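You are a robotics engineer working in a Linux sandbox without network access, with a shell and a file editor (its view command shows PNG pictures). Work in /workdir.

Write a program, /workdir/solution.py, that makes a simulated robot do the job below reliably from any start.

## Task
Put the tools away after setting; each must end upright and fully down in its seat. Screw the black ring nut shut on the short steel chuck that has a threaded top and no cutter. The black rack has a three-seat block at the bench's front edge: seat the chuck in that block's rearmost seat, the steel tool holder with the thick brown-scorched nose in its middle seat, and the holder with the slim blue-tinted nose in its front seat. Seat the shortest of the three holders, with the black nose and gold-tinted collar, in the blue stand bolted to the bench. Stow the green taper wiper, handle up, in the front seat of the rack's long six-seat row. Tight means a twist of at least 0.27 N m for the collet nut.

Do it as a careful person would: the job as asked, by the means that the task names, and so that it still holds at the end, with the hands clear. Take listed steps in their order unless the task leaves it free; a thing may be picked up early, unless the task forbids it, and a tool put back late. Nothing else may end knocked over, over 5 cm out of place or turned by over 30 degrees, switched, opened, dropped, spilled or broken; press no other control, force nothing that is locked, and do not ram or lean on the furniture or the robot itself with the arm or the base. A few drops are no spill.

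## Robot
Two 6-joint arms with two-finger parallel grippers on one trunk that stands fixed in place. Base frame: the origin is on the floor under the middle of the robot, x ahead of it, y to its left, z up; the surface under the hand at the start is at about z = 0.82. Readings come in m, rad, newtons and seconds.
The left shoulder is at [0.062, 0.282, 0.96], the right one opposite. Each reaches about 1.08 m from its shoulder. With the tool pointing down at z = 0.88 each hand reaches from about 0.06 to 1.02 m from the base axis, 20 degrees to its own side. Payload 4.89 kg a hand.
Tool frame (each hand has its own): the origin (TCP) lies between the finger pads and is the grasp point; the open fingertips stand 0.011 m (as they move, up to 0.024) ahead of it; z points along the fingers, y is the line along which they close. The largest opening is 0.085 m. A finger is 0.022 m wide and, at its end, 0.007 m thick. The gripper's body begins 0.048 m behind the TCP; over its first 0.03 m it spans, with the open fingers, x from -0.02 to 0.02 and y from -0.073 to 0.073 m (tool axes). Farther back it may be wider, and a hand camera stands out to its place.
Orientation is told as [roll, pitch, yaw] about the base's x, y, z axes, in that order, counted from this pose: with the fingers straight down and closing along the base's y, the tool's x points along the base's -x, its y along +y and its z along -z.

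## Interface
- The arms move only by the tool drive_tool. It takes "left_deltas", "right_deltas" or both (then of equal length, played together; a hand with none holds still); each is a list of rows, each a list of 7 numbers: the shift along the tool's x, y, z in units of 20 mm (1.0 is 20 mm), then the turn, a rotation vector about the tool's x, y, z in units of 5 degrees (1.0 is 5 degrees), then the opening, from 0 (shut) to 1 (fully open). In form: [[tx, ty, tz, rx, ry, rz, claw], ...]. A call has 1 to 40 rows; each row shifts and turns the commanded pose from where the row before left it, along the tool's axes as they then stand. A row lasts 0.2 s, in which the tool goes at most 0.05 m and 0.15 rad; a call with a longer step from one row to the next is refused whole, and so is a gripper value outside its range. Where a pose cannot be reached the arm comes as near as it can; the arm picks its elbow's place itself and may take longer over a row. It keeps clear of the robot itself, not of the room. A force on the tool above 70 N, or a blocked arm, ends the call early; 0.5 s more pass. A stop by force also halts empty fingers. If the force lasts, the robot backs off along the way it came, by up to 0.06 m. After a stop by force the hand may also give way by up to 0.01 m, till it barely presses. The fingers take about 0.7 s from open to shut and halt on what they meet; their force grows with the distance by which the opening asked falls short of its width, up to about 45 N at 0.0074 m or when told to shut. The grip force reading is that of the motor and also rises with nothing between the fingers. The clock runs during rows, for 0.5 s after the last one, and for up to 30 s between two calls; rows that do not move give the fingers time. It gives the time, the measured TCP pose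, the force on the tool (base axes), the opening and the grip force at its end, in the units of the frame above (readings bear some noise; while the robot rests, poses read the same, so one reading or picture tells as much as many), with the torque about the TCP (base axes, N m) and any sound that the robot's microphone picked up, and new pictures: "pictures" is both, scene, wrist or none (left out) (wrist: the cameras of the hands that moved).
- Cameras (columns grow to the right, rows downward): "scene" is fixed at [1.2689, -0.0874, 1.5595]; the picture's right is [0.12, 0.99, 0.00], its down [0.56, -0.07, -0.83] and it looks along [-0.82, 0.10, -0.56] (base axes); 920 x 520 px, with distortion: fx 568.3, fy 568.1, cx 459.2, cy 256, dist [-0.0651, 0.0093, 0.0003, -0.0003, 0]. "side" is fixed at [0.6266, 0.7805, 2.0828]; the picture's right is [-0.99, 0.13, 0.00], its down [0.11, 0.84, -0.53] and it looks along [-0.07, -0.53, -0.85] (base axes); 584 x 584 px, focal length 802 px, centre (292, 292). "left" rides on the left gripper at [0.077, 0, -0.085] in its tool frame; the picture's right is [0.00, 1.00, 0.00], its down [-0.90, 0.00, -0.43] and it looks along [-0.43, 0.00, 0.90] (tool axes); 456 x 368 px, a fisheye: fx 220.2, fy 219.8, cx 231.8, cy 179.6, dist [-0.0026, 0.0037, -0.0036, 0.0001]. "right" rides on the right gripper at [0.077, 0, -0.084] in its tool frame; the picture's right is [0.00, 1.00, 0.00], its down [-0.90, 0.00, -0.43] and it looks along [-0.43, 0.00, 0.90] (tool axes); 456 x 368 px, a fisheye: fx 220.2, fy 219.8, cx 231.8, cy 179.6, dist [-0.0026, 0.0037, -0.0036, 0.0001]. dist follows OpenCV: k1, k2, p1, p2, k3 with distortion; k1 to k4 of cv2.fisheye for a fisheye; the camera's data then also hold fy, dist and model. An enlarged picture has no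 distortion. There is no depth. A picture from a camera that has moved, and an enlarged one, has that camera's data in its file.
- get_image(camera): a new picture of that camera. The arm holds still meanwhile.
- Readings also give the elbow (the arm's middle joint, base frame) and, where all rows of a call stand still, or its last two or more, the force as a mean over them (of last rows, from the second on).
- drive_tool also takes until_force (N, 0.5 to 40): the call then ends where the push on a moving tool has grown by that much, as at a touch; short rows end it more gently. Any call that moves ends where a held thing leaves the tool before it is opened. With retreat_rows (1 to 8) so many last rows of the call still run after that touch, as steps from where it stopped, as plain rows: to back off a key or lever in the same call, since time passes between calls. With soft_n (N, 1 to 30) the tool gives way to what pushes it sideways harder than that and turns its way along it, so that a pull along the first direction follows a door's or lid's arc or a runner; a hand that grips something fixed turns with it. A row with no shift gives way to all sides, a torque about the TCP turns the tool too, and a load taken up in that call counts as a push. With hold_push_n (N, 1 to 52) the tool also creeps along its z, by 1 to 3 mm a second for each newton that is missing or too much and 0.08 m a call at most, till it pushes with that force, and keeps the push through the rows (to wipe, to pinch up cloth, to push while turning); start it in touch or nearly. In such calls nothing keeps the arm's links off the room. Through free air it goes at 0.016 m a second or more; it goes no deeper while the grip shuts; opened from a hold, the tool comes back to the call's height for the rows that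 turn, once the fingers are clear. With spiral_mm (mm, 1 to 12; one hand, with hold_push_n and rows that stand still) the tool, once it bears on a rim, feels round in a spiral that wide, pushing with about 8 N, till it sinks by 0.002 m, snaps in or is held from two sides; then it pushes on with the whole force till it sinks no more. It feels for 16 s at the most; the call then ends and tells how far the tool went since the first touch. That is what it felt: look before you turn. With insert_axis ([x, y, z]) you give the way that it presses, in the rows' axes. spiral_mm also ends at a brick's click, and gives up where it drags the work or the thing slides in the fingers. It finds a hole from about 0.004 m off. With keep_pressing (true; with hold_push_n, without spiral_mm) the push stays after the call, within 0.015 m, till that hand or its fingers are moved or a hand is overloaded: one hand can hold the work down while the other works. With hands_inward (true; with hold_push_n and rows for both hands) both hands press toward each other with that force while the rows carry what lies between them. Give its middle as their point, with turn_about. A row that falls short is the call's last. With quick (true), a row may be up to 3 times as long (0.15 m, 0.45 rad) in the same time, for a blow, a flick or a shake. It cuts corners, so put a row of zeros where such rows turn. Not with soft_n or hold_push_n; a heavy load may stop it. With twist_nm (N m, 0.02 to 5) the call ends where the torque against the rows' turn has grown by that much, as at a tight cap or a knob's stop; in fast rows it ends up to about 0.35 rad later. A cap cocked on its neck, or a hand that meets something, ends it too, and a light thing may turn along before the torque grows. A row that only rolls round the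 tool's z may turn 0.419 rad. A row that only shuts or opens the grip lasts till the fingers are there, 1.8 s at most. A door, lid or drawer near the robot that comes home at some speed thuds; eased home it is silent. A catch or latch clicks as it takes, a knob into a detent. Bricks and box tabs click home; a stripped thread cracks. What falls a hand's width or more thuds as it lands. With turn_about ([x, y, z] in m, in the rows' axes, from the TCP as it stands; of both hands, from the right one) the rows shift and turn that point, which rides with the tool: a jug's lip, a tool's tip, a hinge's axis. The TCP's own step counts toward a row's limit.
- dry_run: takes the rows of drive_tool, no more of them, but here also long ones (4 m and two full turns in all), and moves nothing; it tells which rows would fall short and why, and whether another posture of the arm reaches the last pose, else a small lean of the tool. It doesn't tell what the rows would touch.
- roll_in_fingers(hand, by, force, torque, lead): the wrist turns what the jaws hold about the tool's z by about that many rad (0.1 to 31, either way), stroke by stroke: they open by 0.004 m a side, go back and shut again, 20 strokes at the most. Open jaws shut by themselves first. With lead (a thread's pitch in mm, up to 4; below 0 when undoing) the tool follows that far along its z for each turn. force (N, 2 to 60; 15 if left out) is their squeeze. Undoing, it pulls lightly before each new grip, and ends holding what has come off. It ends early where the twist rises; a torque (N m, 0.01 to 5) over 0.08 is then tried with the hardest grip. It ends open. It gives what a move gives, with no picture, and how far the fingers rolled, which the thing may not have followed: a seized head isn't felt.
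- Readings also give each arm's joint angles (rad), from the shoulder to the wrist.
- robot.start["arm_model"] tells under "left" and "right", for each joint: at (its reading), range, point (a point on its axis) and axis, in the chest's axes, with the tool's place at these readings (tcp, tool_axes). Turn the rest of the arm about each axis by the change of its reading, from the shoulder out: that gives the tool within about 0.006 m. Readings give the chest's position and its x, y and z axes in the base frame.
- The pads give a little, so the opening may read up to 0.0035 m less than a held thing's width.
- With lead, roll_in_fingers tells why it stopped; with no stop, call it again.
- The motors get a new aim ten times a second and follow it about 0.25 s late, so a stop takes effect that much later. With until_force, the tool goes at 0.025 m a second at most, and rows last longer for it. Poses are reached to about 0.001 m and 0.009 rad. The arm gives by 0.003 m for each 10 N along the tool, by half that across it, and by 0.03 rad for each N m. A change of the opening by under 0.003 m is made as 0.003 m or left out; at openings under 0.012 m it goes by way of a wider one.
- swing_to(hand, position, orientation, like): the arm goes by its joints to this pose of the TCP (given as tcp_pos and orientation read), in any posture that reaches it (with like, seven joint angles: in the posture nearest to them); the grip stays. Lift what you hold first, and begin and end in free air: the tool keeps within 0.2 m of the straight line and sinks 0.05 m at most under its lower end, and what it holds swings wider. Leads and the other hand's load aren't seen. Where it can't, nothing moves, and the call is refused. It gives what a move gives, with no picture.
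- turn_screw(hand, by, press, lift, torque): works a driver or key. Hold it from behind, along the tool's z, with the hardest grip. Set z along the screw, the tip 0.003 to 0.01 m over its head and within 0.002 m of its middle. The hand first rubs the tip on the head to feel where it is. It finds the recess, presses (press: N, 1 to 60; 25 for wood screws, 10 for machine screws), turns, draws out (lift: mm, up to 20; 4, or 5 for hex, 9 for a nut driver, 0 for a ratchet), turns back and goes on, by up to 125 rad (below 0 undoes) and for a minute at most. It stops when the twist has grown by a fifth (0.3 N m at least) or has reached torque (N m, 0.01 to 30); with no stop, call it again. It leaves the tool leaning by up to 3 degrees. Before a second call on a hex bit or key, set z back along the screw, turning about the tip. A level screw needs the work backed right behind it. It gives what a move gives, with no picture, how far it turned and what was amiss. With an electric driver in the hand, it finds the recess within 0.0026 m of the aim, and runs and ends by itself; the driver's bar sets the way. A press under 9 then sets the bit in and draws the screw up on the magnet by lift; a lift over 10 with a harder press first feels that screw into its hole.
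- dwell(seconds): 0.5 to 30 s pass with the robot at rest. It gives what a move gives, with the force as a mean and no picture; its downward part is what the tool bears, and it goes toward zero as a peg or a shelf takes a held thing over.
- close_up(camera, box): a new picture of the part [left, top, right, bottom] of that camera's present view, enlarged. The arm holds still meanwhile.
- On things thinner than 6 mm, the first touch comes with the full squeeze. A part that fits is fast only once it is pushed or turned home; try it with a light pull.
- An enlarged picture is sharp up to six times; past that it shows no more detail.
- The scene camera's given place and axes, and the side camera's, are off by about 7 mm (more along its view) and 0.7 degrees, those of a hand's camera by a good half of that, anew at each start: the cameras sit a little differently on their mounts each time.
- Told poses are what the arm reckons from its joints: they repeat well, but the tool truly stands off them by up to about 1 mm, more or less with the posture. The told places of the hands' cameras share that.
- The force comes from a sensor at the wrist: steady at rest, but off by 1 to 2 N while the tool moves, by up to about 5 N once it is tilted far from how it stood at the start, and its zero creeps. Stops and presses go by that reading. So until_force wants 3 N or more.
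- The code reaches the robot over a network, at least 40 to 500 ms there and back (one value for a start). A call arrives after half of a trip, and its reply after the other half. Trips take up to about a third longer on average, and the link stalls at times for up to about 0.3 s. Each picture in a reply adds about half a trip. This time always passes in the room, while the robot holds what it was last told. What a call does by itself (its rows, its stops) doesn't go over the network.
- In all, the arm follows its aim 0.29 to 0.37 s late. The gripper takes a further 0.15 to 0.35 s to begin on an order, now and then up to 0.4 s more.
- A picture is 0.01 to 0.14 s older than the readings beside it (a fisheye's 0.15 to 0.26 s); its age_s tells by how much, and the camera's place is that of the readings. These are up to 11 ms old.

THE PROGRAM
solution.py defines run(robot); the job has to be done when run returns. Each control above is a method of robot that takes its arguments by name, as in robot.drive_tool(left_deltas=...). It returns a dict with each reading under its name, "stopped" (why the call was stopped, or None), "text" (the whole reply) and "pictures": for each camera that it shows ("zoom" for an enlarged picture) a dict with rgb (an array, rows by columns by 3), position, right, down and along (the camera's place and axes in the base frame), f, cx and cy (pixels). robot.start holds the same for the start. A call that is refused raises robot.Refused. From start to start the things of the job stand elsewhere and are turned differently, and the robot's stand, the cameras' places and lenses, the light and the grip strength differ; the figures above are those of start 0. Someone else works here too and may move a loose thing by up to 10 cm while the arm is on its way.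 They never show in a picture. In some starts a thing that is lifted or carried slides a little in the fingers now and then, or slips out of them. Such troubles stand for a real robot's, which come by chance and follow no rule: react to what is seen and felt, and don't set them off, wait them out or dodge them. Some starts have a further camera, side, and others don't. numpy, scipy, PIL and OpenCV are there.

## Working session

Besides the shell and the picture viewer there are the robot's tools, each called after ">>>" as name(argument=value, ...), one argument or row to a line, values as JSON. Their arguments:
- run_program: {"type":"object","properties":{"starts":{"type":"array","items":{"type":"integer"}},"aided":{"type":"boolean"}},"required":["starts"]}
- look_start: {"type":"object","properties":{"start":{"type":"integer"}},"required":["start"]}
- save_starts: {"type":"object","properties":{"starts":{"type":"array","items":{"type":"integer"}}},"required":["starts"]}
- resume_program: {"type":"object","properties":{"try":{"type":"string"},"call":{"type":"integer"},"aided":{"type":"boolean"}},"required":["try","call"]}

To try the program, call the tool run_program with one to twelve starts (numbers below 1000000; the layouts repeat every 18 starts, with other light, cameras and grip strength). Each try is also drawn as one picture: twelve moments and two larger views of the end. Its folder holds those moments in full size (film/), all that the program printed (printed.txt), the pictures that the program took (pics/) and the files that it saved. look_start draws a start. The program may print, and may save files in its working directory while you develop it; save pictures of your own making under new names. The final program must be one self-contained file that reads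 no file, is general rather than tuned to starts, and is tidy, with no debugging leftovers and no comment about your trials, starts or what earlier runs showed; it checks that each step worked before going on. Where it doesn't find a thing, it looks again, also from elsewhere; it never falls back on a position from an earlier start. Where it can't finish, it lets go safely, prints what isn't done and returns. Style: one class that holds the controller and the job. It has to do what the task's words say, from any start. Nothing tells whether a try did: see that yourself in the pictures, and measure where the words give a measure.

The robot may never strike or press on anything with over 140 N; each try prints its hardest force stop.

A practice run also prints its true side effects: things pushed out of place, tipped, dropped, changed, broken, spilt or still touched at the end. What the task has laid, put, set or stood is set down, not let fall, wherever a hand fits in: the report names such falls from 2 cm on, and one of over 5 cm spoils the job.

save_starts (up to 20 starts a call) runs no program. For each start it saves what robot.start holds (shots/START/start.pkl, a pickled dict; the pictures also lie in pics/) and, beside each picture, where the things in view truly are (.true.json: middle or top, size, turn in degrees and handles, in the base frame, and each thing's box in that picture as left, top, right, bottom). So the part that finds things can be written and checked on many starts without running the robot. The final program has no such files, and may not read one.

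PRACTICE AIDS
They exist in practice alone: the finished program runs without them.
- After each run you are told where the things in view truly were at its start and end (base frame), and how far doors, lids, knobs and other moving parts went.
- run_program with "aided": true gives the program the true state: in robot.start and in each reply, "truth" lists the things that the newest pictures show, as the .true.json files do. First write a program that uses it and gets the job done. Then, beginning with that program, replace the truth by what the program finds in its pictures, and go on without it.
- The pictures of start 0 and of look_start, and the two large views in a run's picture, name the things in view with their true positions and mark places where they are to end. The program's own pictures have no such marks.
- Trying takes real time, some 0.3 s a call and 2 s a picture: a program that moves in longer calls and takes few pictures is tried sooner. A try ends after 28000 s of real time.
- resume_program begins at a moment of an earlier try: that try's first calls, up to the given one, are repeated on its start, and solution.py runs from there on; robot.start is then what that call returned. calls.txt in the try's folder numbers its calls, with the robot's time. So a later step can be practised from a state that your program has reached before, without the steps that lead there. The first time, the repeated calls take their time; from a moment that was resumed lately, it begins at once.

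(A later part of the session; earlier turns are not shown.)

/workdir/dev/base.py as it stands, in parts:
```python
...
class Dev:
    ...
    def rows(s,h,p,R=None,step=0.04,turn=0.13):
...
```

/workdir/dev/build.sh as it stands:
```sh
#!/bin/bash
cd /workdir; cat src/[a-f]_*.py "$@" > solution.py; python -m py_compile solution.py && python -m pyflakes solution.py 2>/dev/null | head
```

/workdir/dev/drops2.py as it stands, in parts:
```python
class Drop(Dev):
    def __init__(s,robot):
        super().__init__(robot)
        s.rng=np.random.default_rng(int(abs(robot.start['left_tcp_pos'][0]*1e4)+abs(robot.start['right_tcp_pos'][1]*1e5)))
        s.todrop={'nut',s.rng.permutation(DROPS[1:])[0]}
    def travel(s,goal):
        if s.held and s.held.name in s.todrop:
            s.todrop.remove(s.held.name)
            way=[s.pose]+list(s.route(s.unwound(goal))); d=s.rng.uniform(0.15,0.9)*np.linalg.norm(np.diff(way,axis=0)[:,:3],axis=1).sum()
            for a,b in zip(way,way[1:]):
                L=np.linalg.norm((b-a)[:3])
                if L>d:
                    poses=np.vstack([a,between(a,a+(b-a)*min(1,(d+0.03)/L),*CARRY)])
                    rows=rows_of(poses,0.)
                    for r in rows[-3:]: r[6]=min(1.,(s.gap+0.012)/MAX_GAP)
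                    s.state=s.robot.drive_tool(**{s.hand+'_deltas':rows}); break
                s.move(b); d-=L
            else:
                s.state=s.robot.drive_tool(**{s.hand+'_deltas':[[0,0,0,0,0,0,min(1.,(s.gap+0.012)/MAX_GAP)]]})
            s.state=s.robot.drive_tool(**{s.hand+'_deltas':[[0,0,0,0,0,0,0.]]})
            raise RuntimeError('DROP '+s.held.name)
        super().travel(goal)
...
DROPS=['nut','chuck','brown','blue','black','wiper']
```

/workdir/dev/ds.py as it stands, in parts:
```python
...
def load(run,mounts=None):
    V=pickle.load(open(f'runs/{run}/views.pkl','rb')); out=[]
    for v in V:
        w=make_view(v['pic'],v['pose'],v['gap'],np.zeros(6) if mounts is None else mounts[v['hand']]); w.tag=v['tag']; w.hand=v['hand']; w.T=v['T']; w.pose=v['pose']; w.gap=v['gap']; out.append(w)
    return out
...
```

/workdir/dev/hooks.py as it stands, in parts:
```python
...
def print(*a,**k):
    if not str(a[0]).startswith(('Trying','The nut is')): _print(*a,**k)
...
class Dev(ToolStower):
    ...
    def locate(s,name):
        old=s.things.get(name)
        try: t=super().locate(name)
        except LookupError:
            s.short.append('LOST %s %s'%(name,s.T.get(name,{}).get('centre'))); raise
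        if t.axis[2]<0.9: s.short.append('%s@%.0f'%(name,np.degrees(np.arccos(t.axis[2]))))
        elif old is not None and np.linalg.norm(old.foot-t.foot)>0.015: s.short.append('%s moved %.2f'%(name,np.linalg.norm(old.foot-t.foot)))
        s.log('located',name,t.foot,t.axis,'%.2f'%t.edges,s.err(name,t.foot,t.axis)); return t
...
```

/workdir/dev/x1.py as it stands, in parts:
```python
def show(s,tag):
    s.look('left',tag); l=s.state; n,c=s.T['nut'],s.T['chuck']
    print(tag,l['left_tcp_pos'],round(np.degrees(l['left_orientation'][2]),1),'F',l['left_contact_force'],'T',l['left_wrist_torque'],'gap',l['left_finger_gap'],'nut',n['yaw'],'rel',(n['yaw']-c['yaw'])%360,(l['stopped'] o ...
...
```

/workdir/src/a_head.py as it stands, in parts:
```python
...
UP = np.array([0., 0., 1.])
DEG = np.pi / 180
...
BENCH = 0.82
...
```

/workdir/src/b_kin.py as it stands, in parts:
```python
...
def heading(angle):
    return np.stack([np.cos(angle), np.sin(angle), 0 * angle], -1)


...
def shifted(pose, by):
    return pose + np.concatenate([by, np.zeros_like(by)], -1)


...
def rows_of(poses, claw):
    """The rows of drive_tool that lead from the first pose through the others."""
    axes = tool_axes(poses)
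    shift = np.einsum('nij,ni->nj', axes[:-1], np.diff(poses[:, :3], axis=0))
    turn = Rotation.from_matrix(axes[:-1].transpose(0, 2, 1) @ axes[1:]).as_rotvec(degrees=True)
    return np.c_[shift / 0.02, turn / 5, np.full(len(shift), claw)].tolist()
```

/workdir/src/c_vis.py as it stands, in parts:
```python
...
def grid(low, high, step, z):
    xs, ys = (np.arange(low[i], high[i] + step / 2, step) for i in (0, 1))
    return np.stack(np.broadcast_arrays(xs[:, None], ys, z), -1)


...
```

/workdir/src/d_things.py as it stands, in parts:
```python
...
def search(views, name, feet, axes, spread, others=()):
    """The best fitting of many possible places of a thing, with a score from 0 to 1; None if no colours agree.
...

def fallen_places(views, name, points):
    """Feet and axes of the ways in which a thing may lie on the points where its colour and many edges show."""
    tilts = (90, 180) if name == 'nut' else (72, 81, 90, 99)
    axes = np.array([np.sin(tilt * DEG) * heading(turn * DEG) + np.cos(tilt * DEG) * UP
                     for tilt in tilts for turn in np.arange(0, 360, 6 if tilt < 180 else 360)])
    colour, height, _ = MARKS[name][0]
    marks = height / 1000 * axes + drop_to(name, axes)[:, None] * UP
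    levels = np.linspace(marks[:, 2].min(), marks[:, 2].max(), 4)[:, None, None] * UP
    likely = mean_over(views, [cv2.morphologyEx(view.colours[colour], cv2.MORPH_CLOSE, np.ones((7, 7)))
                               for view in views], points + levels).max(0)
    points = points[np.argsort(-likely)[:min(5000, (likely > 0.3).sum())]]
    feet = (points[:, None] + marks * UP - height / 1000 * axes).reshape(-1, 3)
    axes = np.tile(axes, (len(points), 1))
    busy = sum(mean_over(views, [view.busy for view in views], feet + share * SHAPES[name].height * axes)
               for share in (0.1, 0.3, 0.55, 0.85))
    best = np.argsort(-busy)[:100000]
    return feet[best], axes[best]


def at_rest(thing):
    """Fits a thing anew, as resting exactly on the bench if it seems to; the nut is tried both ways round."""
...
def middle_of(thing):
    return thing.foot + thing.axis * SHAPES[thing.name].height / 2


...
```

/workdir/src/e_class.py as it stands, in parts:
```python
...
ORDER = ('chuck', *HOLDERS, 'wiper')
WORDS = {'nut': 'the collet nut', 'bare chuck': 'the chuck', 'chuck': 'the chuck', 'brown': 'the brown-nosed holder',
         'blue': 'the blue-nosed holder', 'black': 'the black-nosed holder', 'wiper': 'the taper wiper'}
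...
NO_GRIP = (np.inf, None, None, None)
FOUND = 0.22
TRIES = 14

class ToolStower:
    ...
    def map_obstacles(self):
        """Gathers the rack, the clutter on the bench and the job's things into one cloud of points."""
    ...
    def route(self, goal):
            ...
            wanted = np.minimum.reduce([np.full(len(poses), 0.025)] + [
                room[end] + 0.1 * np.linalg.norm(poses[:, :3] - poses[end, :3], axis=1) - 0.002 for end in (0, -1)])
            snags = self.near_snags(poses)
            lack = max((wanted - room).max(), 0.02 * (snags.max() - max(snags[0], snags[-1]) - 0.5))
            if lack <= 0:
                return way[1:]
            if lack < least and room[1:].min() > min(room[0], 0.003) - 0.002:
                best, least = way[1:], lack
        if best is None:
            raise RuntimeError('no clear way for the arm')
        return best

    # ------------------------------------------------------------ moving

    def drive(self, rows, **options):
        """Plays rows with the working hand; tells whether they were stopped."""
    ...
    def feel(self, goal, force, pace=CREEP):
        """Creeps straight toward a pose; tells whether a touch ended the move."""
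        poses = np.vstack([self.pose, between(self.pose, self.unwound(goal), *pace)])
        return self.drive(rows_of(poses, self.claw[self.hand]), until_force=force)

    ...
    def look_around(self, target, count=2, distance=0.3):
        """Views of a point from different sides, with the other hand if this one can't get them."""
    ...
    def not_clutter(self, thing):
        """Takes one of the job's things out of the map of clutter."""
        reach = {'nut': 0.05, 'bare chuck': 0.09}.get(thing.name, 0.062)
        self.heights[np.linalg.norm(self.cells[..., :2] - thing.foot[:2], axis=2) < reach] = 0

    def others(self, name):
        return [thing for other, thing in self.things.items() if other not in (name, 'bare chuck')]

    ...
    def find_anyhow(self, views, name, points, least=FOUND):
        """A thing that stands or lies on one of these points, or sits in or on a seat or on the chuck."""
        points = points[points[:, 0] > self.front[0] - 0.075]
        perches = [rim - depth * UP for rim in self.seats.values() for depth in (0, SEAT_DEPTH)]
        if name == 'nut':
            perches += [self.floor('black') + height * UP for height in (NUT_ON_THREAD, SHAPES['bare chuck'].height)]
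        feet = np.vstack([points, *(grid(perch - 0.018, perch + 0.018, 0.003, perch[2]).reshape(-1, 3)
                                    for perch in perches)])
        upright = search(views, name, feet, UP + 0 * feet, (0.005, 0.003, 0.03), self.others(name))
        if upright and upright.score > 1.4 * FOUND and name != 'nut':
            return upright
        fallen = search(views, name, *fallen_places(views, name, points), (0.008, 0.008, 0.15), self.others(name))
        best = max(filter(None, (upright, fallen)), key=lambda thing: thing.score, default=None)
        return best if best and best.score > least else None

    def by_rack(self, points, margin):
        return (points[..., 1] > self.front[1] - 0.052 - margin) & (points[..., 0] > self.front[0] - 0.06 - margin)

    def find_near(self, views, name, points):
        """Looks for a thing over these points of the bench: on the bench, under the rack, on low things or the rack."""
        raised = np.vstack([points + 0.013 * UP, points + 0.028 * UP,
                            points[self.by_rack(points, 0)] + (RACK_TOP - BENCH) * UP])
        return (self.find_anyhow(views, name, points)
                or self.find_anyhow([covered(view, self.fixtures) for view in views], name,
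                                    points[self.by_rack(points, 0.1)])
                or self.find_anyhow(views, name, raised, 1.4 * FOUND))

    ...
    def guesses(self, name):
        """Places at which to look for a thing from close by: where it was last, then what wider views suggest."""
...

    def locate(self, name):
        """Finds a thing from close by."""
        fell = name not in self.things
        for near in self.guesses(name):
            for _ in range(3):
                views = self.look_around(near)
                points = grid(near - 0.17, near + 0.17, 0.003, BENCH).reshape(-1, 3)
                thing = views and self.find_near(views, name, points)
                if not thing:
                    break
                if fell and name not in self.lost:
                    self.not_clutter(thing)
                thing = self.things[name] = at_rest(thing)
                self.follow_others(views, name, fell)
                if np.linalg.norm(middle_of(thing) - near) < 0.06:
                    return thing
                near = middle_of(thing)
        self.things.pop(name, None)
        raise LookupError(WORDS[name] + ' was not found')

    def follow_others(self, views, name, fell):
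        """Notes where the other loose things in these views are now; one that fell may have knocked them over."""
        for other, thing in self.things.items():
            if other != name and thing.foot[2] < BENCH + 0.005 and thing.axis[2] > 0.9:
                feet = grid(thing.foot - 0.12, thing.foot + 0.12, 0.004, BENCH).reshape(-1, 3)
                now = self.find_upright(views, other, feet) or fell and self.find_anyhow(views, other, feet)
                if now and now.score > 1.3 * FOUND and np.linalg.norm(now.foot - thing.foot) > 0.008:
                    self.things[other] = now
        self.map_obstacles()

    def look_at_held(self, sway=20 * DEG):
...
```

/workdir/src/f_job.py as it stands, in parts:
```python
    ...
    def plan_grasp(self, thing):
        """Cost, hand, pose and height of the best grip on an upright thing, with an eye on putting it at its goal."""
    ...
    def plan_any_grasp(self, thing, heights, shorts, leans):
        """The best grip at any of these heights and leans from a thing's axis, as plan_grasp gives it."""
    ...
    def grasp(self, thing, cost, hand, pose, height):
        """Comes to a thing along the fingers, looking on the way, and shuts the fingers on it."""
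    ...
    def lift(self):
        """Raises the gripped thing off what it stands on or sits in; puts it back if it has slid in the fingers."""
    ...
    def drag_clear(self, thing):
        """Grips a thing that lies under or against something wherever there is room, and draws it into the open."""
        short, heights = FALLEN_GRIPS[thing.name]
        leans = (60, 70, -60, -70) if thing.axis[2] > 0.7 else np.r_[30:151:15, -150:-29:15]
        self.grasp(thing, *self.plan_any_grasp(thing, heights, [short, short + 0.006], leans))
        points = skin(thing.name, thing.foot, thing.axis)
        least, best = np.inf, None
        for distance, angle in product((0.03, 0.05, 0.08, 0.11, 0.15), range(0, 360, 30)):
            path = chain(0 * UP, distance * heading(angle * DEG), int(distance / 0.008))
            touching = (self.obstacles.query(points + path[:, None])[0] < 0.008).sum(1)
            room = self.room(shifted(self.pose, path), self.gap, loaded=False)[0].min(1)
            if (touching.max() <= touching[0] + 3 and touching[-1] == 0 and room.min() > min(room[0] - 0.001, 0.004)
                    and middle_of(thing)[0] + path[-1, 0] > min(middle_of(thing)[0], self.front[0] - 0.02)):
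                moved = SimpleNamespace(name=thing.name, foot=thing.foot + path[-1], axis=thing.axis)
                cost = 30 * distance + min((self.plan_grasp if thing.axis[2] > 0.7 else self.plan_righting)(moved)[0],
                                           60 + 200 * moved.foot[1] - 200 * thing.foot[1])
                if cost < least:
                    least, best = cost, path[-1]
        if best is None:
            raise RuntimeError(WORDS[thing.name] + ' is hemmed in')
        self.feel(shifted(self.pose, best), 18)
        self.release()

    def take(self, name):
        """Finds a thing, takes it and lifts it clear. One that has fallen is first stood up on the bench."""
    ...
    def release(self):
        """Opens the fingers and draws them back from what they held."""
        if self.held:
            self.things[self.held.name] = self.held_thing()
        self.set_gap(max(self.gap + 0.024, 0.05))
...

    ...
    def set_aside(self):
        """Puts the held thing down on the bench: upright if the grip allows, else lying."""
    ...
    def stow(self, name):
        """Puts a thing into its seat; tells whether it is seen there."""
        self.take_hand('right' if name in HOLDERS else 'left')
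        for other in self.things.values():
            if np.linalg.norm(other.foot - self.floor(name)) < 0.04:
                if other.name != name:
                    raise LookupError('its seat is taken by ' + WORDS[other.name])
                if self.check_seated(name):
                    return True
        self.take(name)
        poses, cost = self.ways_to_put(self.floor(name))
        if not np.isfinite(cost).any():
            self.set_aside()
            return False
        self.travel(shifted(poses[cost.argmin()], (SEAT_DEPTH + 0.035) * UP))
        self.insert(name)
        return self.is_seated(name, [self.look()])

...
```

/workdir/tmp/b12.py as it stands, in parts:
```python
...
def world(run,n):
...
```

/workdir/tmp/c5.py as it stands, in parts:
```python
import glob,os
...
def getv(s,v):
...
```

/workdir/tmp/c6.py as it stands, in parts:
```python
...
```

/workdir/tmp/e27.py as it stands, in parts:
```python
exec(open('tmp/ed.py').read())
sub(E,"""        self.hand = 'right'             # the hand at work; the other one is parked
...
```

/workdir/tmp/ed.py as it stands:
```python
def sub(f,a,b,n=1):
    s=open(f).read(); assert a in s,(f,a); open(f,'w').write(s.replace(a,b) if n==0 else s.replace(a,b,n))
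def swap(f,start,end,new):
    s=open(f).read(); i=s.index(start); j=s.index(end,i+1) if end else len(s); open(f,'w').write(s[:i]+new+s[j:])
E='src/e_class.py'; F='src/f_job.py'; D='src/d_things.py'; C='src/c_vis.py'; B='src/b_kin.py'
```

```bash
cd /workdir; cat > tmp/e28.py <<'E'
exec(open('tmp/ed.py').read())
sub(D,'''def fallen_places(views, name, points):
    """Feet and axes of the ways in which a thing may lie on the points where its colour and many edges show."""
    tilts = (90, 180) if name == 'nut' else (72, 81, 90, 99)
    axes = np.array([np.sin(tilt * DEG) * heading(turn * DEG) + np.cos(tilt * DEG) * UP
                     for tilt in tilts for turn in np.arange(0, 360, 6 if tilt < 180 else 360)])
''','''def leaning_axes(tilts, step):
    """Axes that lean from upright by these degrees, toward every side in steps of so many degrees."""
    return np.array([np.sin(tilt * DEG) * heading(turn * DEG) + np.cos(tilt * DEG) * UP
                     for tilt in tilts for turn in np.arange(0, 360, step if tilt < 180 else 360)])


def standing_places(points, perches):
    """Feet and axes of the ways in which a thing may stand on the points, or sit on the perches, also askew."""
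    around = grid([-0.018] * 2, [0.018] * 2, 0.003, 0).reshape(-1, 1, 3)
    upright = np.vstack([points, *(perches + around)])
    wedged = np.vstack(perches + grid([-0.008] * 2, [0.008] * 2, 0.004, -0.006).reshape(-1, 1, 3))
    askew = leaning_axes((10, 20, 30), 15)
    return (np.vstack([upright, np.repeat(wedged, len(askew), 0)]),
            np.vstack([UP + 0 * upright, np.tile(askew, (len(wedged), 1))]))


def fallen_places(views, name, points):
    """Feet and axes of the ways in which a thing may lie on the points where its colour and many edges show."""
    axes = leaning_axes((90, 180) if name == 'nut' else (72, 81, 90, 99), 6)
''')
swap(E,"        feet = np.vstack([points, *(grid(perch","        if upright and upright.score","""        upright = search(views, name, *standing_places(points, perches), (0.005, 0.003, 0.05), self.others(name))
""")
sub(F,"""        leans = (60, 70, -60, -70) if thing.axis[2] > 0.7 else np.r_[30:151:15, -150:-29:15]
        self.grasp(thing, *self.plan_any_grasp(thing, heights, [short, short + 0.006], leans))
""","""        self.grasp(thing, *self.plan_any_grasp(thing, heights, [short, short + 0.006], np.r_[15:166:15, -165:-14:15]))
""")
sub(F,"""        if best is None:
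            raise RuntimeError(WORDS[thing.name] + ' is hemmed in')
        self.feel(shifted(self.pose, best), 18)
        self.release()
""","""        if best is not None:
            self.feel(shifted(self.pose, best), 18)
            self.release()
        elif self.by_rack(points, 0.005).any():
            raise RuntimeError(WORDS[thing.name] + ' is hemmed in under the rack')
        else:
            self.lift()
            self.set_aside()
""")
sub(F,"and draws it into the open.","and brings it into the open.")
sub(F,"""        self.take(name)
        poses, cost""","""        for other, place in self.lost.items():
            if other in ORDER and other not in (name, *self.things) and np.linalg.norm(place - self.seats[name]) < 0.06:
                raise LookupError(WORDS[other] + ' may have fallen into its seat')
        self.take(name)
        poses, cost""")
E
python tmp/e28.py; dev/build.sh; awk 'length>120' src/*.py; cat > tmp/d8.py <<'E'
exec(open('tmp/c5.py').read().split('cases=[]')[0])
for run,name,a,b in (('024_start54','chuck',36,38),('024_start59','chuck',36,38)):
    V=pickle.load(open(f'runs/{run}/views.pkl','rb')); s=world(run,V[a]['n']); s.things.pop(name,None); views=[getv(s,v) for v in V[a:b]]
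    c=np.array(V[b-1]['T'][name]['centre']); t0=time.time()
    t=s.find_near(views,name,grid(c-0.17,c+0.17,0.003,BENCH).reshape(-1,3)); t2=at_rest(t)
    print(run,'err',(t2.foot+t2.axis*0.049-c)*1000,'tilt %.0f e%.2f s%.2f'%(np.degrees(np.arccos(t2.axis[2])),t.edges,t.score),'%.0fs'%(time.time()-t0),flush=True)
    s.things[name]=t2; s.map_obstacles(); print(s.plan_grasp(t2))
s=world('024_start58',100); th=s.things['nut']; print(s.plan_any_grasp(th,[0.017],[0.01,0.016],np.r_[15:166:15, -165:-14:15]))
E
python tmp/d8.py; python tmp/c6.py 2>&1 | cut -c1-70 > tmp/c6c.txt; diff <(cut -d'|' -f1 tmp/c6b.txt) <(cut -d'|' -f1 tmp/c6c.txt); cut -d'|' -f2 tmp/c6c.txt | tr '\n' ' '
```

```text
024_start54 err [-0.442  0.948  0.371] tilt 27 e0.49 s0.43 1s
(np.float64(1.4915632616728545), 'left', array([ 0.692,  0.102,  0.935,  0.252, -0.673,  0.058]), 0.084)
024_start59 err [-0.158 -0.393  0.172] tilt 22 e0.50 s0.45 1s
(np.float64(1.8723582684993745), 'left', array([ 0.751,  0.047,  0.935,  0.367, -0.789, -0.053]), 0.084)
(np.float64(1.8100079690596025), 'left', array([ 0.718, -0.095,  0.854, -0.   , -0.262,  0.   ]), 0.017)
1,24c1,5
< 014_start2 68 nut err 1 tilt 92 e0.49 s0.47 
< 014_start4 63 nut err 45 tilt 89 e0.28 s0.25 
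< 015_start0 72 blue err 1 tilt 90 e0.49 s0.45 
< 015_start3 48 brown err 1 tilt 102 e0.47 s0.44 
< 015_start3 105 wiper err 2 tilt 102 e0.50 s0.46 
< 015_start5 66 blue err 2 tilt 90 e0.47 s0.40 
< 015_start7 43 nut err 2 tilt 91 e0.55 s0.53 
< 016_start16 30 chuck err 4 tilt 90 e0.47 s0.44 
< 017_start12 67 brown err 1 tilt 90 e0.49 s0.43 
< 017_start12 104 black err 1 tilt 90 e0.48 s0.38 
< 017_start12 146 wiper err 1 tilt 77 e0.56 s0.54 
< 017_start2 53 chuck err 6 tilt 91 e0.37 s0.36 
< 017_start2 123 brown err 2 tilt 90 e0.40 s0.37 
< 017_start2 141 brown err 2 tilt 91 e0.40 s0.38 
< 017_start2 182 blue MISS 
< 017_start2 210 black MISS 
< 017_start3 60 brown err 1 tilt 91 e0.51 s0.40 
< 017_start3 129 wiper err 2 tilt 90 e0.46 s0.44 
< 017_start7 32 nut err 2 tilt 91 e0.59 s0.55 
< 017_start7 53 nut err 1 tilt 91 e0.58 s0.55 
< 017_start7 91 blue err 2 tilt 83 e0.49 s0.40 
< 017_start9 36 nut err 190 tilt 90 e0.34 s0.30 
< 017_start9 62 brown err 2 tilt 91 e0.42 s0.38 
< 017_start9 98 blue err 2 tilt 90 e0.44 s0.41 
---
> Traceback (most recent call last):
>   File "/workdir/tmp/c6.py", line 2, in <module>
>     cases=pickle.load(open('tmp/lying.pkl','rb'))[int(sys.argv[1])::2]
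>                                                       ~~~~~~~~^^^
> IndexError: list index out of range
Traceback (most recent call last):   File "/workdir/tmp/c6.py", line 2, in <module>     cases=pickle.load(open('tmp/lying.pkl','rb'))[int(sys.argv[1])::2]                                                       ~~~~~~~~^^^ IndexError: list index out of range 
```

```bash
cd /workdir; (python tmp/c6.py 0 > tmp/c6d.txt 2>&1 &  python tmp/c6.py 1 > tmp/c6c.txt 2>&1; wait); f(){ cut -d'|' -f1 $1 | awk '{print $1,$2,$3,$4,$5}'; }; diff <(f tmp/c6b.txt) <(f tmp/c6c.txt); diff <(f tmp/c6a.txt) <(f tmp/c6d.txt); for x in c d; do awk '{printf "%s:%s ", $3, $(NF-1)}' tmp/c6$x.txt; echo; done;  awk '{printf "%s:%s ", $3, $(NF-1)}' tmp/c6a.txt
```

```text
2c2
< 014_start4 63 nut err 45
---
> 014_start4 63 nut err 105
15,16c15,16
< 017_start2 182 blue MISS 
< 017_start2 210 black MISS 
---
> 017_start2 182 blue err 2
> 017_start2 210 black err 2
22c22
< 017_start9 36 nut err 190
---
> 017_start9 36 nut err 62
22c22
< 017_start9 36 chuck err 18
---
> 017_start9 36 chuck err 3
nut:0.26 nut:0.25 blue:0.10 brown:0.00 wiper:0.14 blue:0.17 nut:0.30 chuck:0.11 brown:0.12 black:0.00 wiper:0.12 chuck:0.25 brown:0.00 brown:0.09 blue:0.00 black:0.14 brown:0.00 wiper:0.11 nut:0.36 nut:0.28 blue:0.09 nut:0.25 brown:0.11 blue:0.11 
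nut:0.28 chuck:0.17 brown:0.00 wiper:0.13 blue:0.00 brown:0.18 chuck:0.18 blue:0.00 nut:0.41 blue:0.10 wiper:0.13 nut:0.32 nut:0.30 brown:0.13 brown:0.08 blue:0.08 nut:0.32 black:0.13 wiper:0.11 chuck:0.11 chuck:0.15 chuck:0.14 chuck:0.13 blue:0.18 wiper:0.16 
nut:0.26 chuck:0.15 brown:0.11 wiper:0.13 blue:0.13 brown:0.17 chuck:0.17 blue:0.22 nut:0.41 blue:0.10 wiper:0.11 nut:0.31 nut:0.30 brown:0.12 brown:0.08 blue:0.08 nut:0.32 black:0.11 wiper:0.09 chuck:0.12 chuck:0.15 chuck:0.14 chuck:0.09 blue:0.16 wiper:0.15 
```

```bash
cd /workdir; cat runs/01[3-9]_*/log.txt runs/02*/log.txt | grep "located" | python -c "
import sys,re,collections,numpy as np
R=collections.defaultdict(list)
for l in sys.stdin:
    m=re.match(r'#\d+ located (\w+) \[.*?\] \[(.*?)\] ([\d.]+) err \[(.*?)\]',l)
    if m:
        e=np.linalg.norm([float(x) for x in m[4].split()]); up=float(m[2].split()[2])>0.9
        R[m[1],up,e<10].append(float(m[3]))
for k in sorted(R): print(k,len(R[k]),np.sort(R[k])[:8],np.median(R[k]),max(R[k]))
"; grep "nut err" tmp/c6c.txt tmp/c6d.txt
```

```text
('black', False, np.False_) 2 [0.24 0.25] 0.245 0.25
('black', False, np.True_) 19 [0.36 0.39 0.44 0.45 0.47 0.48 0.49 0.49] 0.5 0.57
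('black', True, np.True_) 94 [0.32 0.33 0.35 0.35 0.35 0.36 0.37 0.37] 0.43 0.52
('blue', False, np.True_) 33 [0.4  0.41 0.42 0.43 0.43 0.44 0.45 0.45] 0.49 0.53
('blue', True, np.True_) 88 [0.32 0.34 0.34 0.35 0.36 0.36 0.38 0.39] 0.445 0.54
('brown', False, np.True_) 25 [0.35 0.37 0.39 0.4  0.4  0.41 0.41 0.42] 0.44 0.55
('brown', True, np.True_) 95 [0.32 0.32 0.33 0.33 0.33 0.33 0.34 0.34] 0.41 0.5
('chuck', False, np.True_) 33 [0.23 0.35 0.37 0.37 0.37 0.37 0.37 0.38] 0.44 0.58
('chuck', True, np.True_) 76 [0.31 0.35 0.37 0.41 0.41 0.42 0.42 0.42] 0.51 0.58
('nut', False, np.True_) 56 [0.28 0.29 0.33 0.36 0.4  0.4  0.42 0.44] 0.5 0.61
('nut', True, np.True_) 106 [0.4  0.4  0.42 0.43 0.43 0.44 0.44 0.45] 0.555 0.67
('wiper', False, np.False_) 2 [0.24 0.3 ] 0.27 0.3
('wiper', False, np.True_) 38 [0.41 0.46 0.47 0.47 0.47 0.47 0.48 0.49] 0.51 0.6
('wiper', True, np.True_) 79 [0.49 0.49 0.49 0.5  0.5  0.51 0.51 0.51] 0.59 0.67
tmp/c6c.txt:014_start2 68 nut err 1 tilt 92 e0.49 s0.47 | false 0.26 3s
tmp/c6c.txt:014_start4 63 nut err 105 tilt 83 e0.32 s0.28 | false 0.25 4s
tmp/c6c.txt:015_start7 43 nut err 2 tilt 91 e0.55 s0.53 | false 0.30 3s
tmp/c6c.txt:017_start7 32 nut err 2 tilt 91 e0.59 s0.55 | false 0.36 2s
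tmp/c6c.txt:017_start7 53 nut err 1 tilt 91 e0.58 s0.55 | false 0.28 2s
tmp/c6c.txt:017_start9 36 nut err 62 tilt 98 e0.39 s0.29 | false 0.25 3s
tmp/c6d.txt:014_start2 33 nut err 1 tilt 89 e0.62 s0.57 | false 0.28 3s
tmp/c6d.txt:016_start16 37 nut err 1 tilt 92 e0.47 s0.45 | false 0.41 2s
tmp/c6d.txt:017_start2 32 nut err 3 tilt 90 e0.52 s0.49 | false 0.32 2s
tmp/c6d.txt:017_start2 53 nut err 2 tilt 92 e0.40 s0.38 | false 0.30 3s
tmp/c6d.txt:017_start3 34 nut err 1 tilt 89 e0.61 s0.58 | false 0.32 2s
```

```bash
cd /workdir; cat > tmp/e29.py <<'E'
exec(open('tmp/ed.py').read())
swap(E,"    def locate(self, name):","    def follow_others",'''    def locate(self, name):
        """Finds a thing from close by. A doubtful sight of a fallen one counts only if there is no better anywhere."""
        fell = name not in self.things
        doubtful = {}
        for near in self.guesses(name):
            for _ in range(3):
                views = self.look_around(near)
                points = grid(near - 0.17, near + 0.17, 0.003, BENCH).reshape(-1, 3)
                found = views and self.find_near(views, name, points)
                if not found:
                    break
                if fell and name not in self.lost:
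                    self.not_clutter(found)
                thing = self.things[name] = at_rest(found)
                self.follow_others(views, name, fell)
                if np.linalg.norm(middle_of(thing) - near) > 0.06:
                    near = middle_of(thing)
                elif fell and thing.axis[2] < 0.9 and found.score < SURE:
                    doubtful[found.score] = thing
                    break
                else:
                    return thing
        if not doubtful:
            self.things.pop(name, None)
            raise LookupError(WORDS[name] + ' was not found')
        self.things[name] = doubtful[max(doubtful)]
        self.map_obstacles()
        return self.things[name]

''')
sub(E,"FOUND = 0.22\n","FOUND, SURE = 0.22, 0.32                    # scores of a fit to the pictures\n")
sub(E,"upright.score > 1.4 * FOUND and","upright.score > SURE and")
sub(E,"raised, 1.4 * FOUND))","raised, SURE))")
f='dev/drops2.py'
sub(f,"rows=rows_of(poses,0.)","rows=rows_of(poses,0.)\n                    if len(rows)>40: s.drive(rows[:-30]); rows=rows[-30:]")
sub(f,"s.todrop={'nut',s.rng.permutation(DROPS[1:])[0]}","s.todrop=set(s.rng.permutation(DROPS)[:2])")
E
python tmp/e29.py; awk 'length>120' src/*.py; dev/build.sh dev/hooks.py dev/drops2.py
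```

```text
(no output)
```

>>> run_program(
  starts=[54,59,60,61,62,63,64,65,66,67],
  aided=true,
)

```text
start 54: the program ran to its end; ended at 699 s after 307 calls; force stops 0; side effects: none; picture: runs/025_start54/film.png
truly, at the start (base frame, m): collet chuck middle [0.72, 0.12, 0.882], turned -90.0 degrees; taper wiper middle [0.467, 0.138, 0.873], turned 21.0 degrees; rack seat 7 top [0.47, 0.455, 1.008], turned -90.0 degrees; rack seat 3 top [0.654, 0.317, 1.008], turned -90.0 degrees; tool holder middle [0.523, -0.378, 0.907], turned 161.0 degrees; rack seat 2 top [0.549, 0.311, 1.008], turned -90.0 degrees; tool holder middle [0.513, -0.161, 0.912], turned 80.0 degrees; rack seat 1 top [0.462, 0.303, 1.008], turned -90.0 degrees; tool holder middle [0.546, 0.008, 0.897], turned 134.0 degrees; assembly stand top [0.72, 0.12, 0.832], turned -90.0 degrees
truly, at the end (base frame, m): collet chuck middle [0.655, 0.316, 1.057], turned 42.0 degrees; taper wiper middle [0.47, 0.455, 1.064], turned 10.0 degrees; rack seat 7 top [0.47, 0.455, 1.008], turned -90.0 degrees; rack seat 3 top [0.654, 0.317, 1.008], turned -90.0 degrees; tool holder middle [0.549, 0.312, 1.095], turned -98.0 degrees; rack seat 2 top [0.549, 0.311, 1.008], turned -90.0 degrees; tool holder middle [0.462, 0.304, 1.1], turned 141.0 degrees; rack seat 1 top [0.462, 0.303, 1.008], turned -90.0 degrees; tool holder middle [0.721, 0.12, 0.91], turned 134.0 degrees; assembly stand top [0.72, 0.12, 0.832], turned -90.0 degrees
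All is put away.
#61 DROP nut; #81 collet nut slipped; T0.51; #145 DROP chuck; chuck@91

start 59: the program ran to its end; ended at 890 s after 341 calls; force stops 0; side effects: holder on the floor; holder was dropped, not set down; chuck/cap was dropped, not set down; picture: runs/025_start59/film.png
truly, at the start (base frame, m): collet chuck middle [0.77, 0.07, 0.882], turned -90.0 degrees; taper wiper middle [0.539, 0.07, 0.873], turned -6.0 degrees; rack seat 7 top [0.52, 0.405, 1.008], turned -90.0 degrees; rack seat 3 top [0.704, 0.267, 1.008], turned -90.0 degrees; tool holder middle [0.557, -0.393, 0.907], turned 169.0 degrees; rack seat 2 top [0.599, 0.261, 1.008], turned -90.0 degrees; tool holder middle [0.585, -0.175, 0.912], turned 12.0 degrees; rack seat 1 top [0.512, 0.253, 1.008], turned -90.0 degrees; tool holder middle [0.599, -0.079, 0.897], turned 177.0 degrees; assembly stand top [0.77, 0.07, 0.832], turned -90.0 degrees
truly, at the end (base frame, m): collet chuck middle [0.704, 0.267, 1.057], turned -97.0 degrees; taper wiper middle [0.521, 0.405, 1.064], turned 54.0 degrees; rack seat 7 top [0.52, 0.405, 1.008], turned -90.0 degrees; rack seat 3 top [0.704, 0.267, 1.008], turned -90.0 degrees; tool holder middle [0.599, 0.261, 1.095], turned -101.0 degrees; rack seat 2 top [0.599, 0.261, 1.008], turned -90.0 degrees; tool holder middle [0.595, 0.124, 0.032], turned 35.0 degrees; rack seat 1 top [0.512, 0.253, 1.008], turned -90.0 degrees; tool holder middle [0.77, 0.069, 0.91], turned -178.0 degrees; assembly stand top [0.77, 0.07, 0.832], turned -90.0 degrees
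Not done: seating the blue-nosed holder (the blue-nosed holder was not found).
#61 DROP nut; T0.45; brown moved 0.02; #172 DROP blue; LOST blue [0.595, 0.124, 0.032]; #222 blue-nosed holder was not found; wiper@76; #263 hand met something on its way to taper wiper; wiper@77; wiper@103

start 60: the program ran to its end; ended at 988 s after 470 calls; force stops 0; side effects: tube tipped; taper wiper on the floor; tube was pushed out of place; holder was dropped, not set down; taper wiper was dropped, not set down; picture: runs/025_start60/film.png
truly, at the start (base frame, m): collet chuck middle [0.77, 0.07, 0.882], turned -90.0 degrees; taper wiper middle [0.545, 0.037, 0.873], turned 70.0 degrees; rack seat 7 top [0.52, 0.405, 1.008], turned -90.0 degrees; rack seat 3 top [0.704, 0.267, 1.008], turned -90.0 degrees; tool holder middle [0.563, -0.372, 0.907], turned -168.0 degrees; rack seat 2 top [0.599, 0.261, 1.008], turned -90.0 degrees; tool holder middle [0.582, -0.167, 0.912], turned -20.0 degrees; rack seat 1 top [0.512, 0.253, 1.008], turned -90.0 degrees; tool holder middle [0.556, -0.067, 0.897], turned 99.0 degrees; assembly stand top [0.77, 0.07, 0.832], turned -90.0 degrees
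truly, at the end (base frame, m): collet chuck middle [0.703, 0.266, 1.057], turned -80.0 degrees; taper wiper middle [0.254, 0.659, 0.03], turned 78.0 degrees; rack seat 7 top [0.52, 0.405, 1.008], turned -90.0 degrees; rack seat 3 top [0.704, 0.267, 1.008], turned -90.0 degrees; tool holder middle [0.599, 0.261, 1.095], turned 5.0 degrees; rack seat 2 top [0.599, 0.261, 1.008], turned -90.0 degrees; tool holder middle [0.512, 0.253, 1.1], turned 42.0 degrees; rack seat 1 top [0.512, 0.253, 1.008], turned -90.0 degrees; tool holder middle [0.77, 0.07, 0.91], turned -51.0 degrees; assembly stand top [0.77, 0.07, 0.832], turned -90.0 degrees
truly, parts that move: measure button slides from 0 (shut) to 4 (open) mm: -0 at the start, -0 to -0 on the way, -0 at the end; runout button slides from 0 (shut) to 4 (open) mm: -0 at the start, -0 to -0 on the way, -0 at the end; cool button slides from 0 (shut) to 4 (open) mm: -0 at the start, -0 to -0 on the way, -0 at the end; print button slides from 0 (shut) to 4 (open) mm: -0 at the start, -0 to -0 on the way, -0 at the end; main switch turns from 0 (shut) to 90 (open) degrees: 90 at the start, 90 to 90 on the way, 90 at the end
Not done: seating the taper wiper (the taper wiper was not found).
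#60 collet nut slipped; T0.43; #147 DROP brown; brown@91; #187 brown-nosed holder slipped; brown@102; #206 brown-nosed holder slipped; brown@102; #268 blue-nosed holder slipped; blue@91; #331 DROP black; black@90; #404 taper wiper slipped; LOST wiper [0.254, 0.659, 0.03]; #457 taper wiper was not found

start 61: the program ran to its end; ended at 722 s after 284 calls; force stops 0; side effects: holder on the floor; chuck/cap was dropped, not set down; holder was dropped, not set down; picture: runs/025_start61/film.png
truly, at the start (base frame, m): collet chuck middle [0.77, 0.07, 0.882], turned -90.0 degrees; taper wiper middle [0.455, 0.042, 0.873], turned -86.0 degrees; rack seat 7 top [0.52, 0.405, 1.008], turned -90.0 degrees; rack seat 3 top [0.704, 0.267, 1.008], turned -90.0 degrees; tool holder middle [0.581, -0.404, 0.907], turned -171.0 degrees; rack seat 2 top [0.599, 0.261, 1.008], turned -90.0 degrees; tool holder middle [0.575, -0.2, 0.912], turned -90.0 degrees; rack seat 1 top [0.512, 0.253, 1.008], turned -90.0 degrees; tool holder middle [0.619, -0.048, 0.897], turned -114.0 degrees; assembly stand top [0.77, 0.07, 0.832], turned -90.0 degrees; collet nut middle [0.67, -0.15, 0.831], turned -90.0 degrees; tube cap middle [0.75, -0.27, 0.906], turned -90.0 degrees
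truly, at the end (base frame, m): collet chuck middle [0.703, 0.267, 1.057], turned -91.0 degrees; taper wiper middle [0.52, 0.405, 1.064], turned -77.0 degrees; rack seat 7 top [0.52, 0.405, 1.008], turned -90.0 degrees; rack seat 3 top [0.704, 0.267, 1.008], turned -90.0 degrees; tool holder middle [0.599, 0.262, 1.095], turned -81.0 degrees; rack seat 2 top [0.599, 0.261, 1.008], turned -90.0 degrees; tool holder middle [0.561, 1.455, 0.032], turned 124.0 degrees; rack seat 1 top [0.512, 0.253, 1.008], turned -90.0 degrees; tool holder middle [0.77, 0.07, 0.91], turned -113.0 degrees; assembly stand top [0.77, 0.07, 0.832], turned -90.0 degrees
Not done: seating the blue-nosed holder (the blue-nosed holder was not found).
#60 DROP nut; T0.48; #174 DROP blue; LOST blue [0.561, 1.455, 0.032]; #227 blue-nosed holder was not found

start 62: the program ran to its end; ended at 855 s after 373 calls; force stops 0; side effects: none; picture: runs/025_start62/film.png
truly, at the start (base frame, m): collet chuck middle [0.77, 0.07, 0.882], turned -90.0 degrees; taper wiper middle [0.505, 0.082, 0.873], turned -140.0 degrees; rack seat 7 top [0.52, 0.405, 1.008], turned -90.0 degrees; rack seat 3 top [0.704, 0.267, 1.008], turned -90.0 degrees; tool holder middle [0.582, -0.286, 0.907], turned 110.0 degrees; rack seat 2 top [0.599, 0.261, 1.008], turned -90.0 degrees; tool holder middle [0.57, -0.17, 0.912], turned -176.0 degrees; rack seat 1 top [0.512, 0.253, 1.008], turned -90.0 degrees; tool holder middle [0.576, -0.076, 0.897], turned -10.0 degrees; assembly stand top [0.77, 0.07, 0.832], turned -90.0 degrees; tube cap middle [0.75, -0.27, 0.906], turned -90.0 degrees; collet nut middle [0.67, -0.15, 0.831], turned -90.0 degrees; end mill tube middle [0.75, -0.27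, 0.866], turned -90.0 degrees; 12 mm end mill middle [0.77, -0.149, 0.869], turned -50.0 degrees; 12 mm end mill middle [0.77, -0.111, 0.869], turned -70.0 degrees; 12 mm end mill middle [0.77, -0.073, 0.869], turned -90.0 degrees
truly, at the end (base frame, m): collet chuck middle [0.705, 0.266, 1.057], turned -79.0 degrees; taper wiper middle [0.52, 0.404, 1.064], turned -120.0 degrees; rack seat 7 top [0.52, 0.405, 1.008], turned -90.0 degrees; rack seat 3 top [0.704, 0.267, 1.008], turned -90.0 degrees; tool holder middle [0.599, 0.261, 1.095], turned 99.0 degrees; rack seat 2 top [0.599, 0.261, 1.008], turned -90.0 degrees; tool holder middle [0.512, 0.253, 1.1], turned -144.0 degrees; rack seat 1 top [0.512, 0.253, 1.008], turned -90.0 degrees; tool holder middle [0.769, 0.07, 0.91], turned -3.0 degrees; assembly stand top [0.77, 0.07, 0.832], turned -90.0 degrees
All is put away.
#60 DROP nut; #80 collet nut slipped; T0.50; #194 DROP brown; brown@101; #242 brown-nosed holder slid; black@90

start 63: the program ran to its end; ended at 1190 s after 492 calls; force stops 0; side effects: none; picture: runs/025_start63/film.png
truly, at the start (base frame, m): collet chuck middle [0.77, 0.07, 0.882], turned -90.0 degrees; taper wiper middle [0.566, 0.076, 0.873], turned 117.0 degrees; rack seat 7 top [0.52, 0.405, 1.008], turned -90.0 degrees; rack seat 3 top [0.704, 0.267, 1.008], turned -90.0 degrees; tool holder middle [0.585, -0.357, 0.907], turned -33.0 degrees; rack seat 2 top [0.599, 0.261, 1.008], turned -90.0 degrees; tool holder middle [0.584, -0.159, 0.912], turned 15.0 degrees; rack seat 1 top [0.512, 0.253, 1.008], turned -90.0 degrees; tool holder middle [0.611, -0.04, 0.897], turned -171.0 degrees; assembly stand top [0.77, 0.07, 0.832], turned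 -90.0 degrees
truly, at the end (base frame, m): collet chuck middle [0.705, 0.267, 1.057], turned 116.0 degrees; taper wiper middle [0.52, 0.405, 1.064], turned 137.0 degrees; rack seat 7 top [0.52, 0.405, 1.008], turned -90.0 degrees; rack seat 3 top [0.704, 0.267, 1.008], turned -90.0 degrees; tool holder middle [0.599, 0.261, 1.095], turned 39.0 degrees; rack seat 2 top [0.599, 0.261, 1.008], turned -90.0 degrees; tool holder middle [0.512, 0.253, 1.1], turned 110.0 degrees; rack seat 1 top [0.512, 0.253, 1.008], turned -90.0 degrees; tool holder middle [0.769, 0.07, 0.91], turned 98.0 degrees; assembly stand top [0.77, 0.07, 0.832], turned -90.0 degrees
truly, parts that move: measure button slides from 0 (shut) to 4 (open) mm: -0 at the start, -0 to -0 on the way, -0 at the end
All is put away.
#59 collet nut slipped; T0.48; #123 DROP chuck; chuck@91; chuck@90; #188 chuck slid; #253 blue-nosed holder slipped; blue@79; #408 DROP black; #430 black-nosed holder slid

start 64: the program ran to its end; ended at 618 s after 275 calls; force stops 0; side effects: taper wiper on the floor; picture: runs/025_start64/film.png
truly, at the start (base frame, m): collet chuck middle [0.77, 0.07, 0.882], turned -90.0 degrees; taper wiper middle [0.472, 0.047, 0.873], turned -160.0 degrees; rack seat 7 top [0.52, 0.405, 1.008], turned -90.0 degrees; rack seat 3 top [0.704, 0.267, 1.008], turned -90.0 degrees; tool holder middle [0.574, -0.359, 0.907], turned 108.0 degrees; rack seat 2 top [0.599, 0.261, 1.008], turned -90.0 degrees; tool holder middle [0.572, -0.183, 0.912], turned 57.0 degrees; rack seat 1 top [0.512, 0.253, 1.008], turned -90.0 degrees; tool holder middle [0.62, -0.049, 0.897], turned -137.0 degrees; assembly stand top [0.77, 0.07, 0.832], turned -90.0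 degrees; collet nut middle [0.67, -0.15, 0.831], turned -90.0 degrees; tube cap middle [0.75, -0.27, 0.906], turned -90.0 degrees
truly, at the end (base frame, m): collet chuck middle [0.703, 0.267, 1.057], turned -79.0 degrees; taper wiper middle [-0.099, 0.434, 0.026], turned -44.0 degrees; rack seat 7 top [0.52, 0.405, 1.008], turned -90.0 degrees; rack seat 3 top [0.704, 0.267, 1.008], turned -90.0 degrees; tool holder middle [0.599, 0.261, 1.095], turned -172.0 degrees; rack seat 2 top [0.599, 0.261, 1.008], turned -90.0 degrees; tool holder middle [0.512, 0.254, 1.1], turned 117.0 degrees; rack seat 1 top [0.512, 0.253, 1.008], turned -90.0 degrees; tool holder middle [0.77, 0.069, 0.91], turned -136.0 degrees; assembly stand top [0.77, 0.07, 0.832], turned -90.0 degrees
Not done: seating the taper wiper (the taper wiper was not found).
T0.44; #104 DROP chuck; #210 DROP wiper; LOST wiper [-0.099, 0.434, 0.026]; #262 taper wiper was not found

start 65: the program ran to its end; ended at 669 s after 290 calls; force stops 0; side effects: none; picture: runs/025_start65/film.png
truly, at the start (base frame, m): collet chuck middle [0.77, 0.07, 0.882], turned -90.0 degrees; taper wiper middle [0.626, 0.04, 0.873], turned -117.0 degrees; rack seat 7 top [0.52, 0.405, 1.008], turned -90.0 degrees; rack seat 3 top [0.704, 0.267, 1.008], turned -90.0 degrees; tool holder middle [0.57, -0.405, 0.907], turned 85.0 degrees; rack seat 2 top [0.599, 0.261, 1.008], turned -90.0 degrees; tool holder middle [0.569, -0.158, 0.912], turned 138.0 degrees; rack seat 1 top [0.512, 0.253, 1.008], turned -90.0 degrees; tool holder middle [0.527, -0.043, 0.897], turned -177.0 degrees; assembly stand top [0.77, 0.07, 0.832], turned -90.0 degrees
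truly, at the end (base frame, m): collet chuck middle [0.703, 0.266, 1.057], turned -128.0 degrees; taper wiper middle [0.52, 0.405, 1.064], turned -87.0 degrees; rack seat 7 top [0.52, 0.405, 1.008], turned -90.0 degrees; rack seat 3 top [0.704, 0.267, 1.008], turned -90.0 degrees; tool holder middle [0.599, 0.261, 1.095], turned 175.0 degrees; rack seat 2 top [0.599, 0.261, 1.008], turned -90.0 degrees; tool holder middle [0.512, 0.253, 1.1], turned -162.0 degrees; rack seat 1 top [0.512, 0.253, 1.008], turned -90.0 degrees; tool holder middle [0.77, 0.07, 0.91], turned -126.0 degrees; assembly stand top [0.77, 0.07, 0.832], turned -90.0 degrees
All is put away.
#60 DROP nut; #79 collet nut slipped; T0.52; #143 chuck slid; #161 DROP chuck

start 66: the program ran to its end; ended at 1174 s after 421 calls; force stops 0; side effects: taper wiper on the floor; picture: runs/025_start66/film.png
truly, at the start (base frame, m): collet chuck middle [0.72, 0.02, 0.882], turned -90.0 degrees; taper wiper middle [0.562, 0.041, 0.873], turned 104.0 degrees; rack seat 7 top [0.47, 0.355, 1.008], turned -90.0 degrees; rack seat 3 top [0.654, 0.217, 1.008], turned -90.0 degrees; tool holder middle [0.545, -0.413, 0.907], turned 137.0 degrees; rack seat 2 top [0.549, 0.211, 1.008], turned -90.0 degrees; tool holder middle [0.534, -0.239, 0.912], turned 174.0 degrees; rack seat 1 top [0.462, 0.203, 1.008], turned -90.0 degrees; tool holder middle [0.518, -0.129, 0.897], turned -83.0 degrees; assembly stand top [0.72, 0.02, 0.832], turned -90.0 degrees
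truly, at the end (base frame, m): collet chuck middle [0.654, 0.216, 1.057], turned -107.0 degrees; taper wiper middle [0.558, 0.543, 0.035], turned 174.0 degrees; rack seat 7 top [0.47, 0.355, 1.008], turned -90.0 degrees; rack seat 3 top [0.654, 0.217, 1.008], turned -90.0 degrees; tool holder middle [0.55, 0.211, 1.095], turned -149.0 degrees; rack seat 2 top [0.549, 0.211, 1.008], turned -90.0 degrees; tool holder middle [0.374, -0.386, 0.852], turned -18.0 degrees; rack seat 1 top [0.462, 0.203, 1.008], turned -90.0 degrees; tool holder middle [0.721, 0.02, 0.91], turned -30.0 degrees; assembly stand top [0.72, 0.02, 0.832], turned -90.0 degrees
truly, parts that move: main switch turns from 0 (shut) to 90 (open) degrees: 90 at the start, 90 to 90 on the way, 90 at the end; clamp switch turns from 0 (shut) to 90 (open) degrees: 0 at the start, 0 to 0 on the way, 0 at the end; measure button slides from 0 (shut) to 4 (open) mm: -0 at the start, -0 to -0 on the way, -0 at the end
Not done: seating the blue-nosed holder (the blue-nosed holder was not found).
Not done: seating the taper wiper (the taper wiper was not found).
T0.49; #109 DROP chuck; #123 arm got stuck on its way; #166 DROP brown; brown@90; brown@102; LOST blue [0.374, -0.386, 0.852]; #301 blue-nosed holder was not found; #319 black-nosed holder slid; #358 taper wiper slipped; LOST wiper [0.558, 0.543, 0.035]; #410 taper wiper was not found

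start 67: the program ran to its end; ended at 881 s after 352 calls; force stops 0; side effects: none; picture: runs/025_start67/film.png
truly, at the start (base frame, m): collet chuck middle [0.72, 0.12, 0.882], turned -90.0 degrees; taper wiper middle [0.435, 0.091, 0.873], turned 160.0 degrees; rack seat 7 top [0.47, 0.455, 1.008], turned -90.0 degrees; rack seat 3 top [0.654, 0.317, 1.008], turned -90.0 degrees; tool holder middle [0.532, -0.368, 0.907], turned 164.0 degrees; rack seat 2 top [0.549, 0.311, 1.008], turned -90.0 degrees; tool holder middle [0.519, -0.125, 0.912], turned -124.0 degrees; rack seat 1 top [0.462, 0.303, 1.008], turned -90.0 degrees; tool holder middle [0.561, 0.0, 0.897], turned 139.0 degrees; assembly stand top [0.72, 0.12, 0.832], turned -90.0 degrees
truly, at the end (base frame, m): collet chuck middle [0.653, 0.317, 1.057], turned -86.0 degrees; taper wiper middle [0.47, 0.455, 1.064], turned 178.0 degrees; rack seat 7 top [0.47, 0.455, 1.008], turned -90.0 degrees; rack seat 3 top [0.654, 0.317, 1.008], turned -90.0 degrees; tool holder middle [0.549, 0.312, 1.095], turned -95.0 degrees; rack seat 2 top [0.549, 0.311, 1.008], turned -90.0 degrees; tool holder middle [0.538, 0.331, 0.852], turned -35.0 degrees; rack seat 1 top [0.462, 0.303, 1.008], turned -90.0 degrees; tool holder middle [0.721, 0.12, 0.91], turned 6.0 degrees; assembly stand top [0.72, 0.12, 0.832], turned -90.0 degrees
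Not done: seating the blue-nosed holder (the blue-nosed holder was not found).
#59 DROP nut; #79 collet nut slipped; T0.50; #189 DROP blue; LOST blue [0.538, 0.331, 0.852]; #244 blue-nosed holder was not found; #261 black-nosed holder slipped; black@89
```

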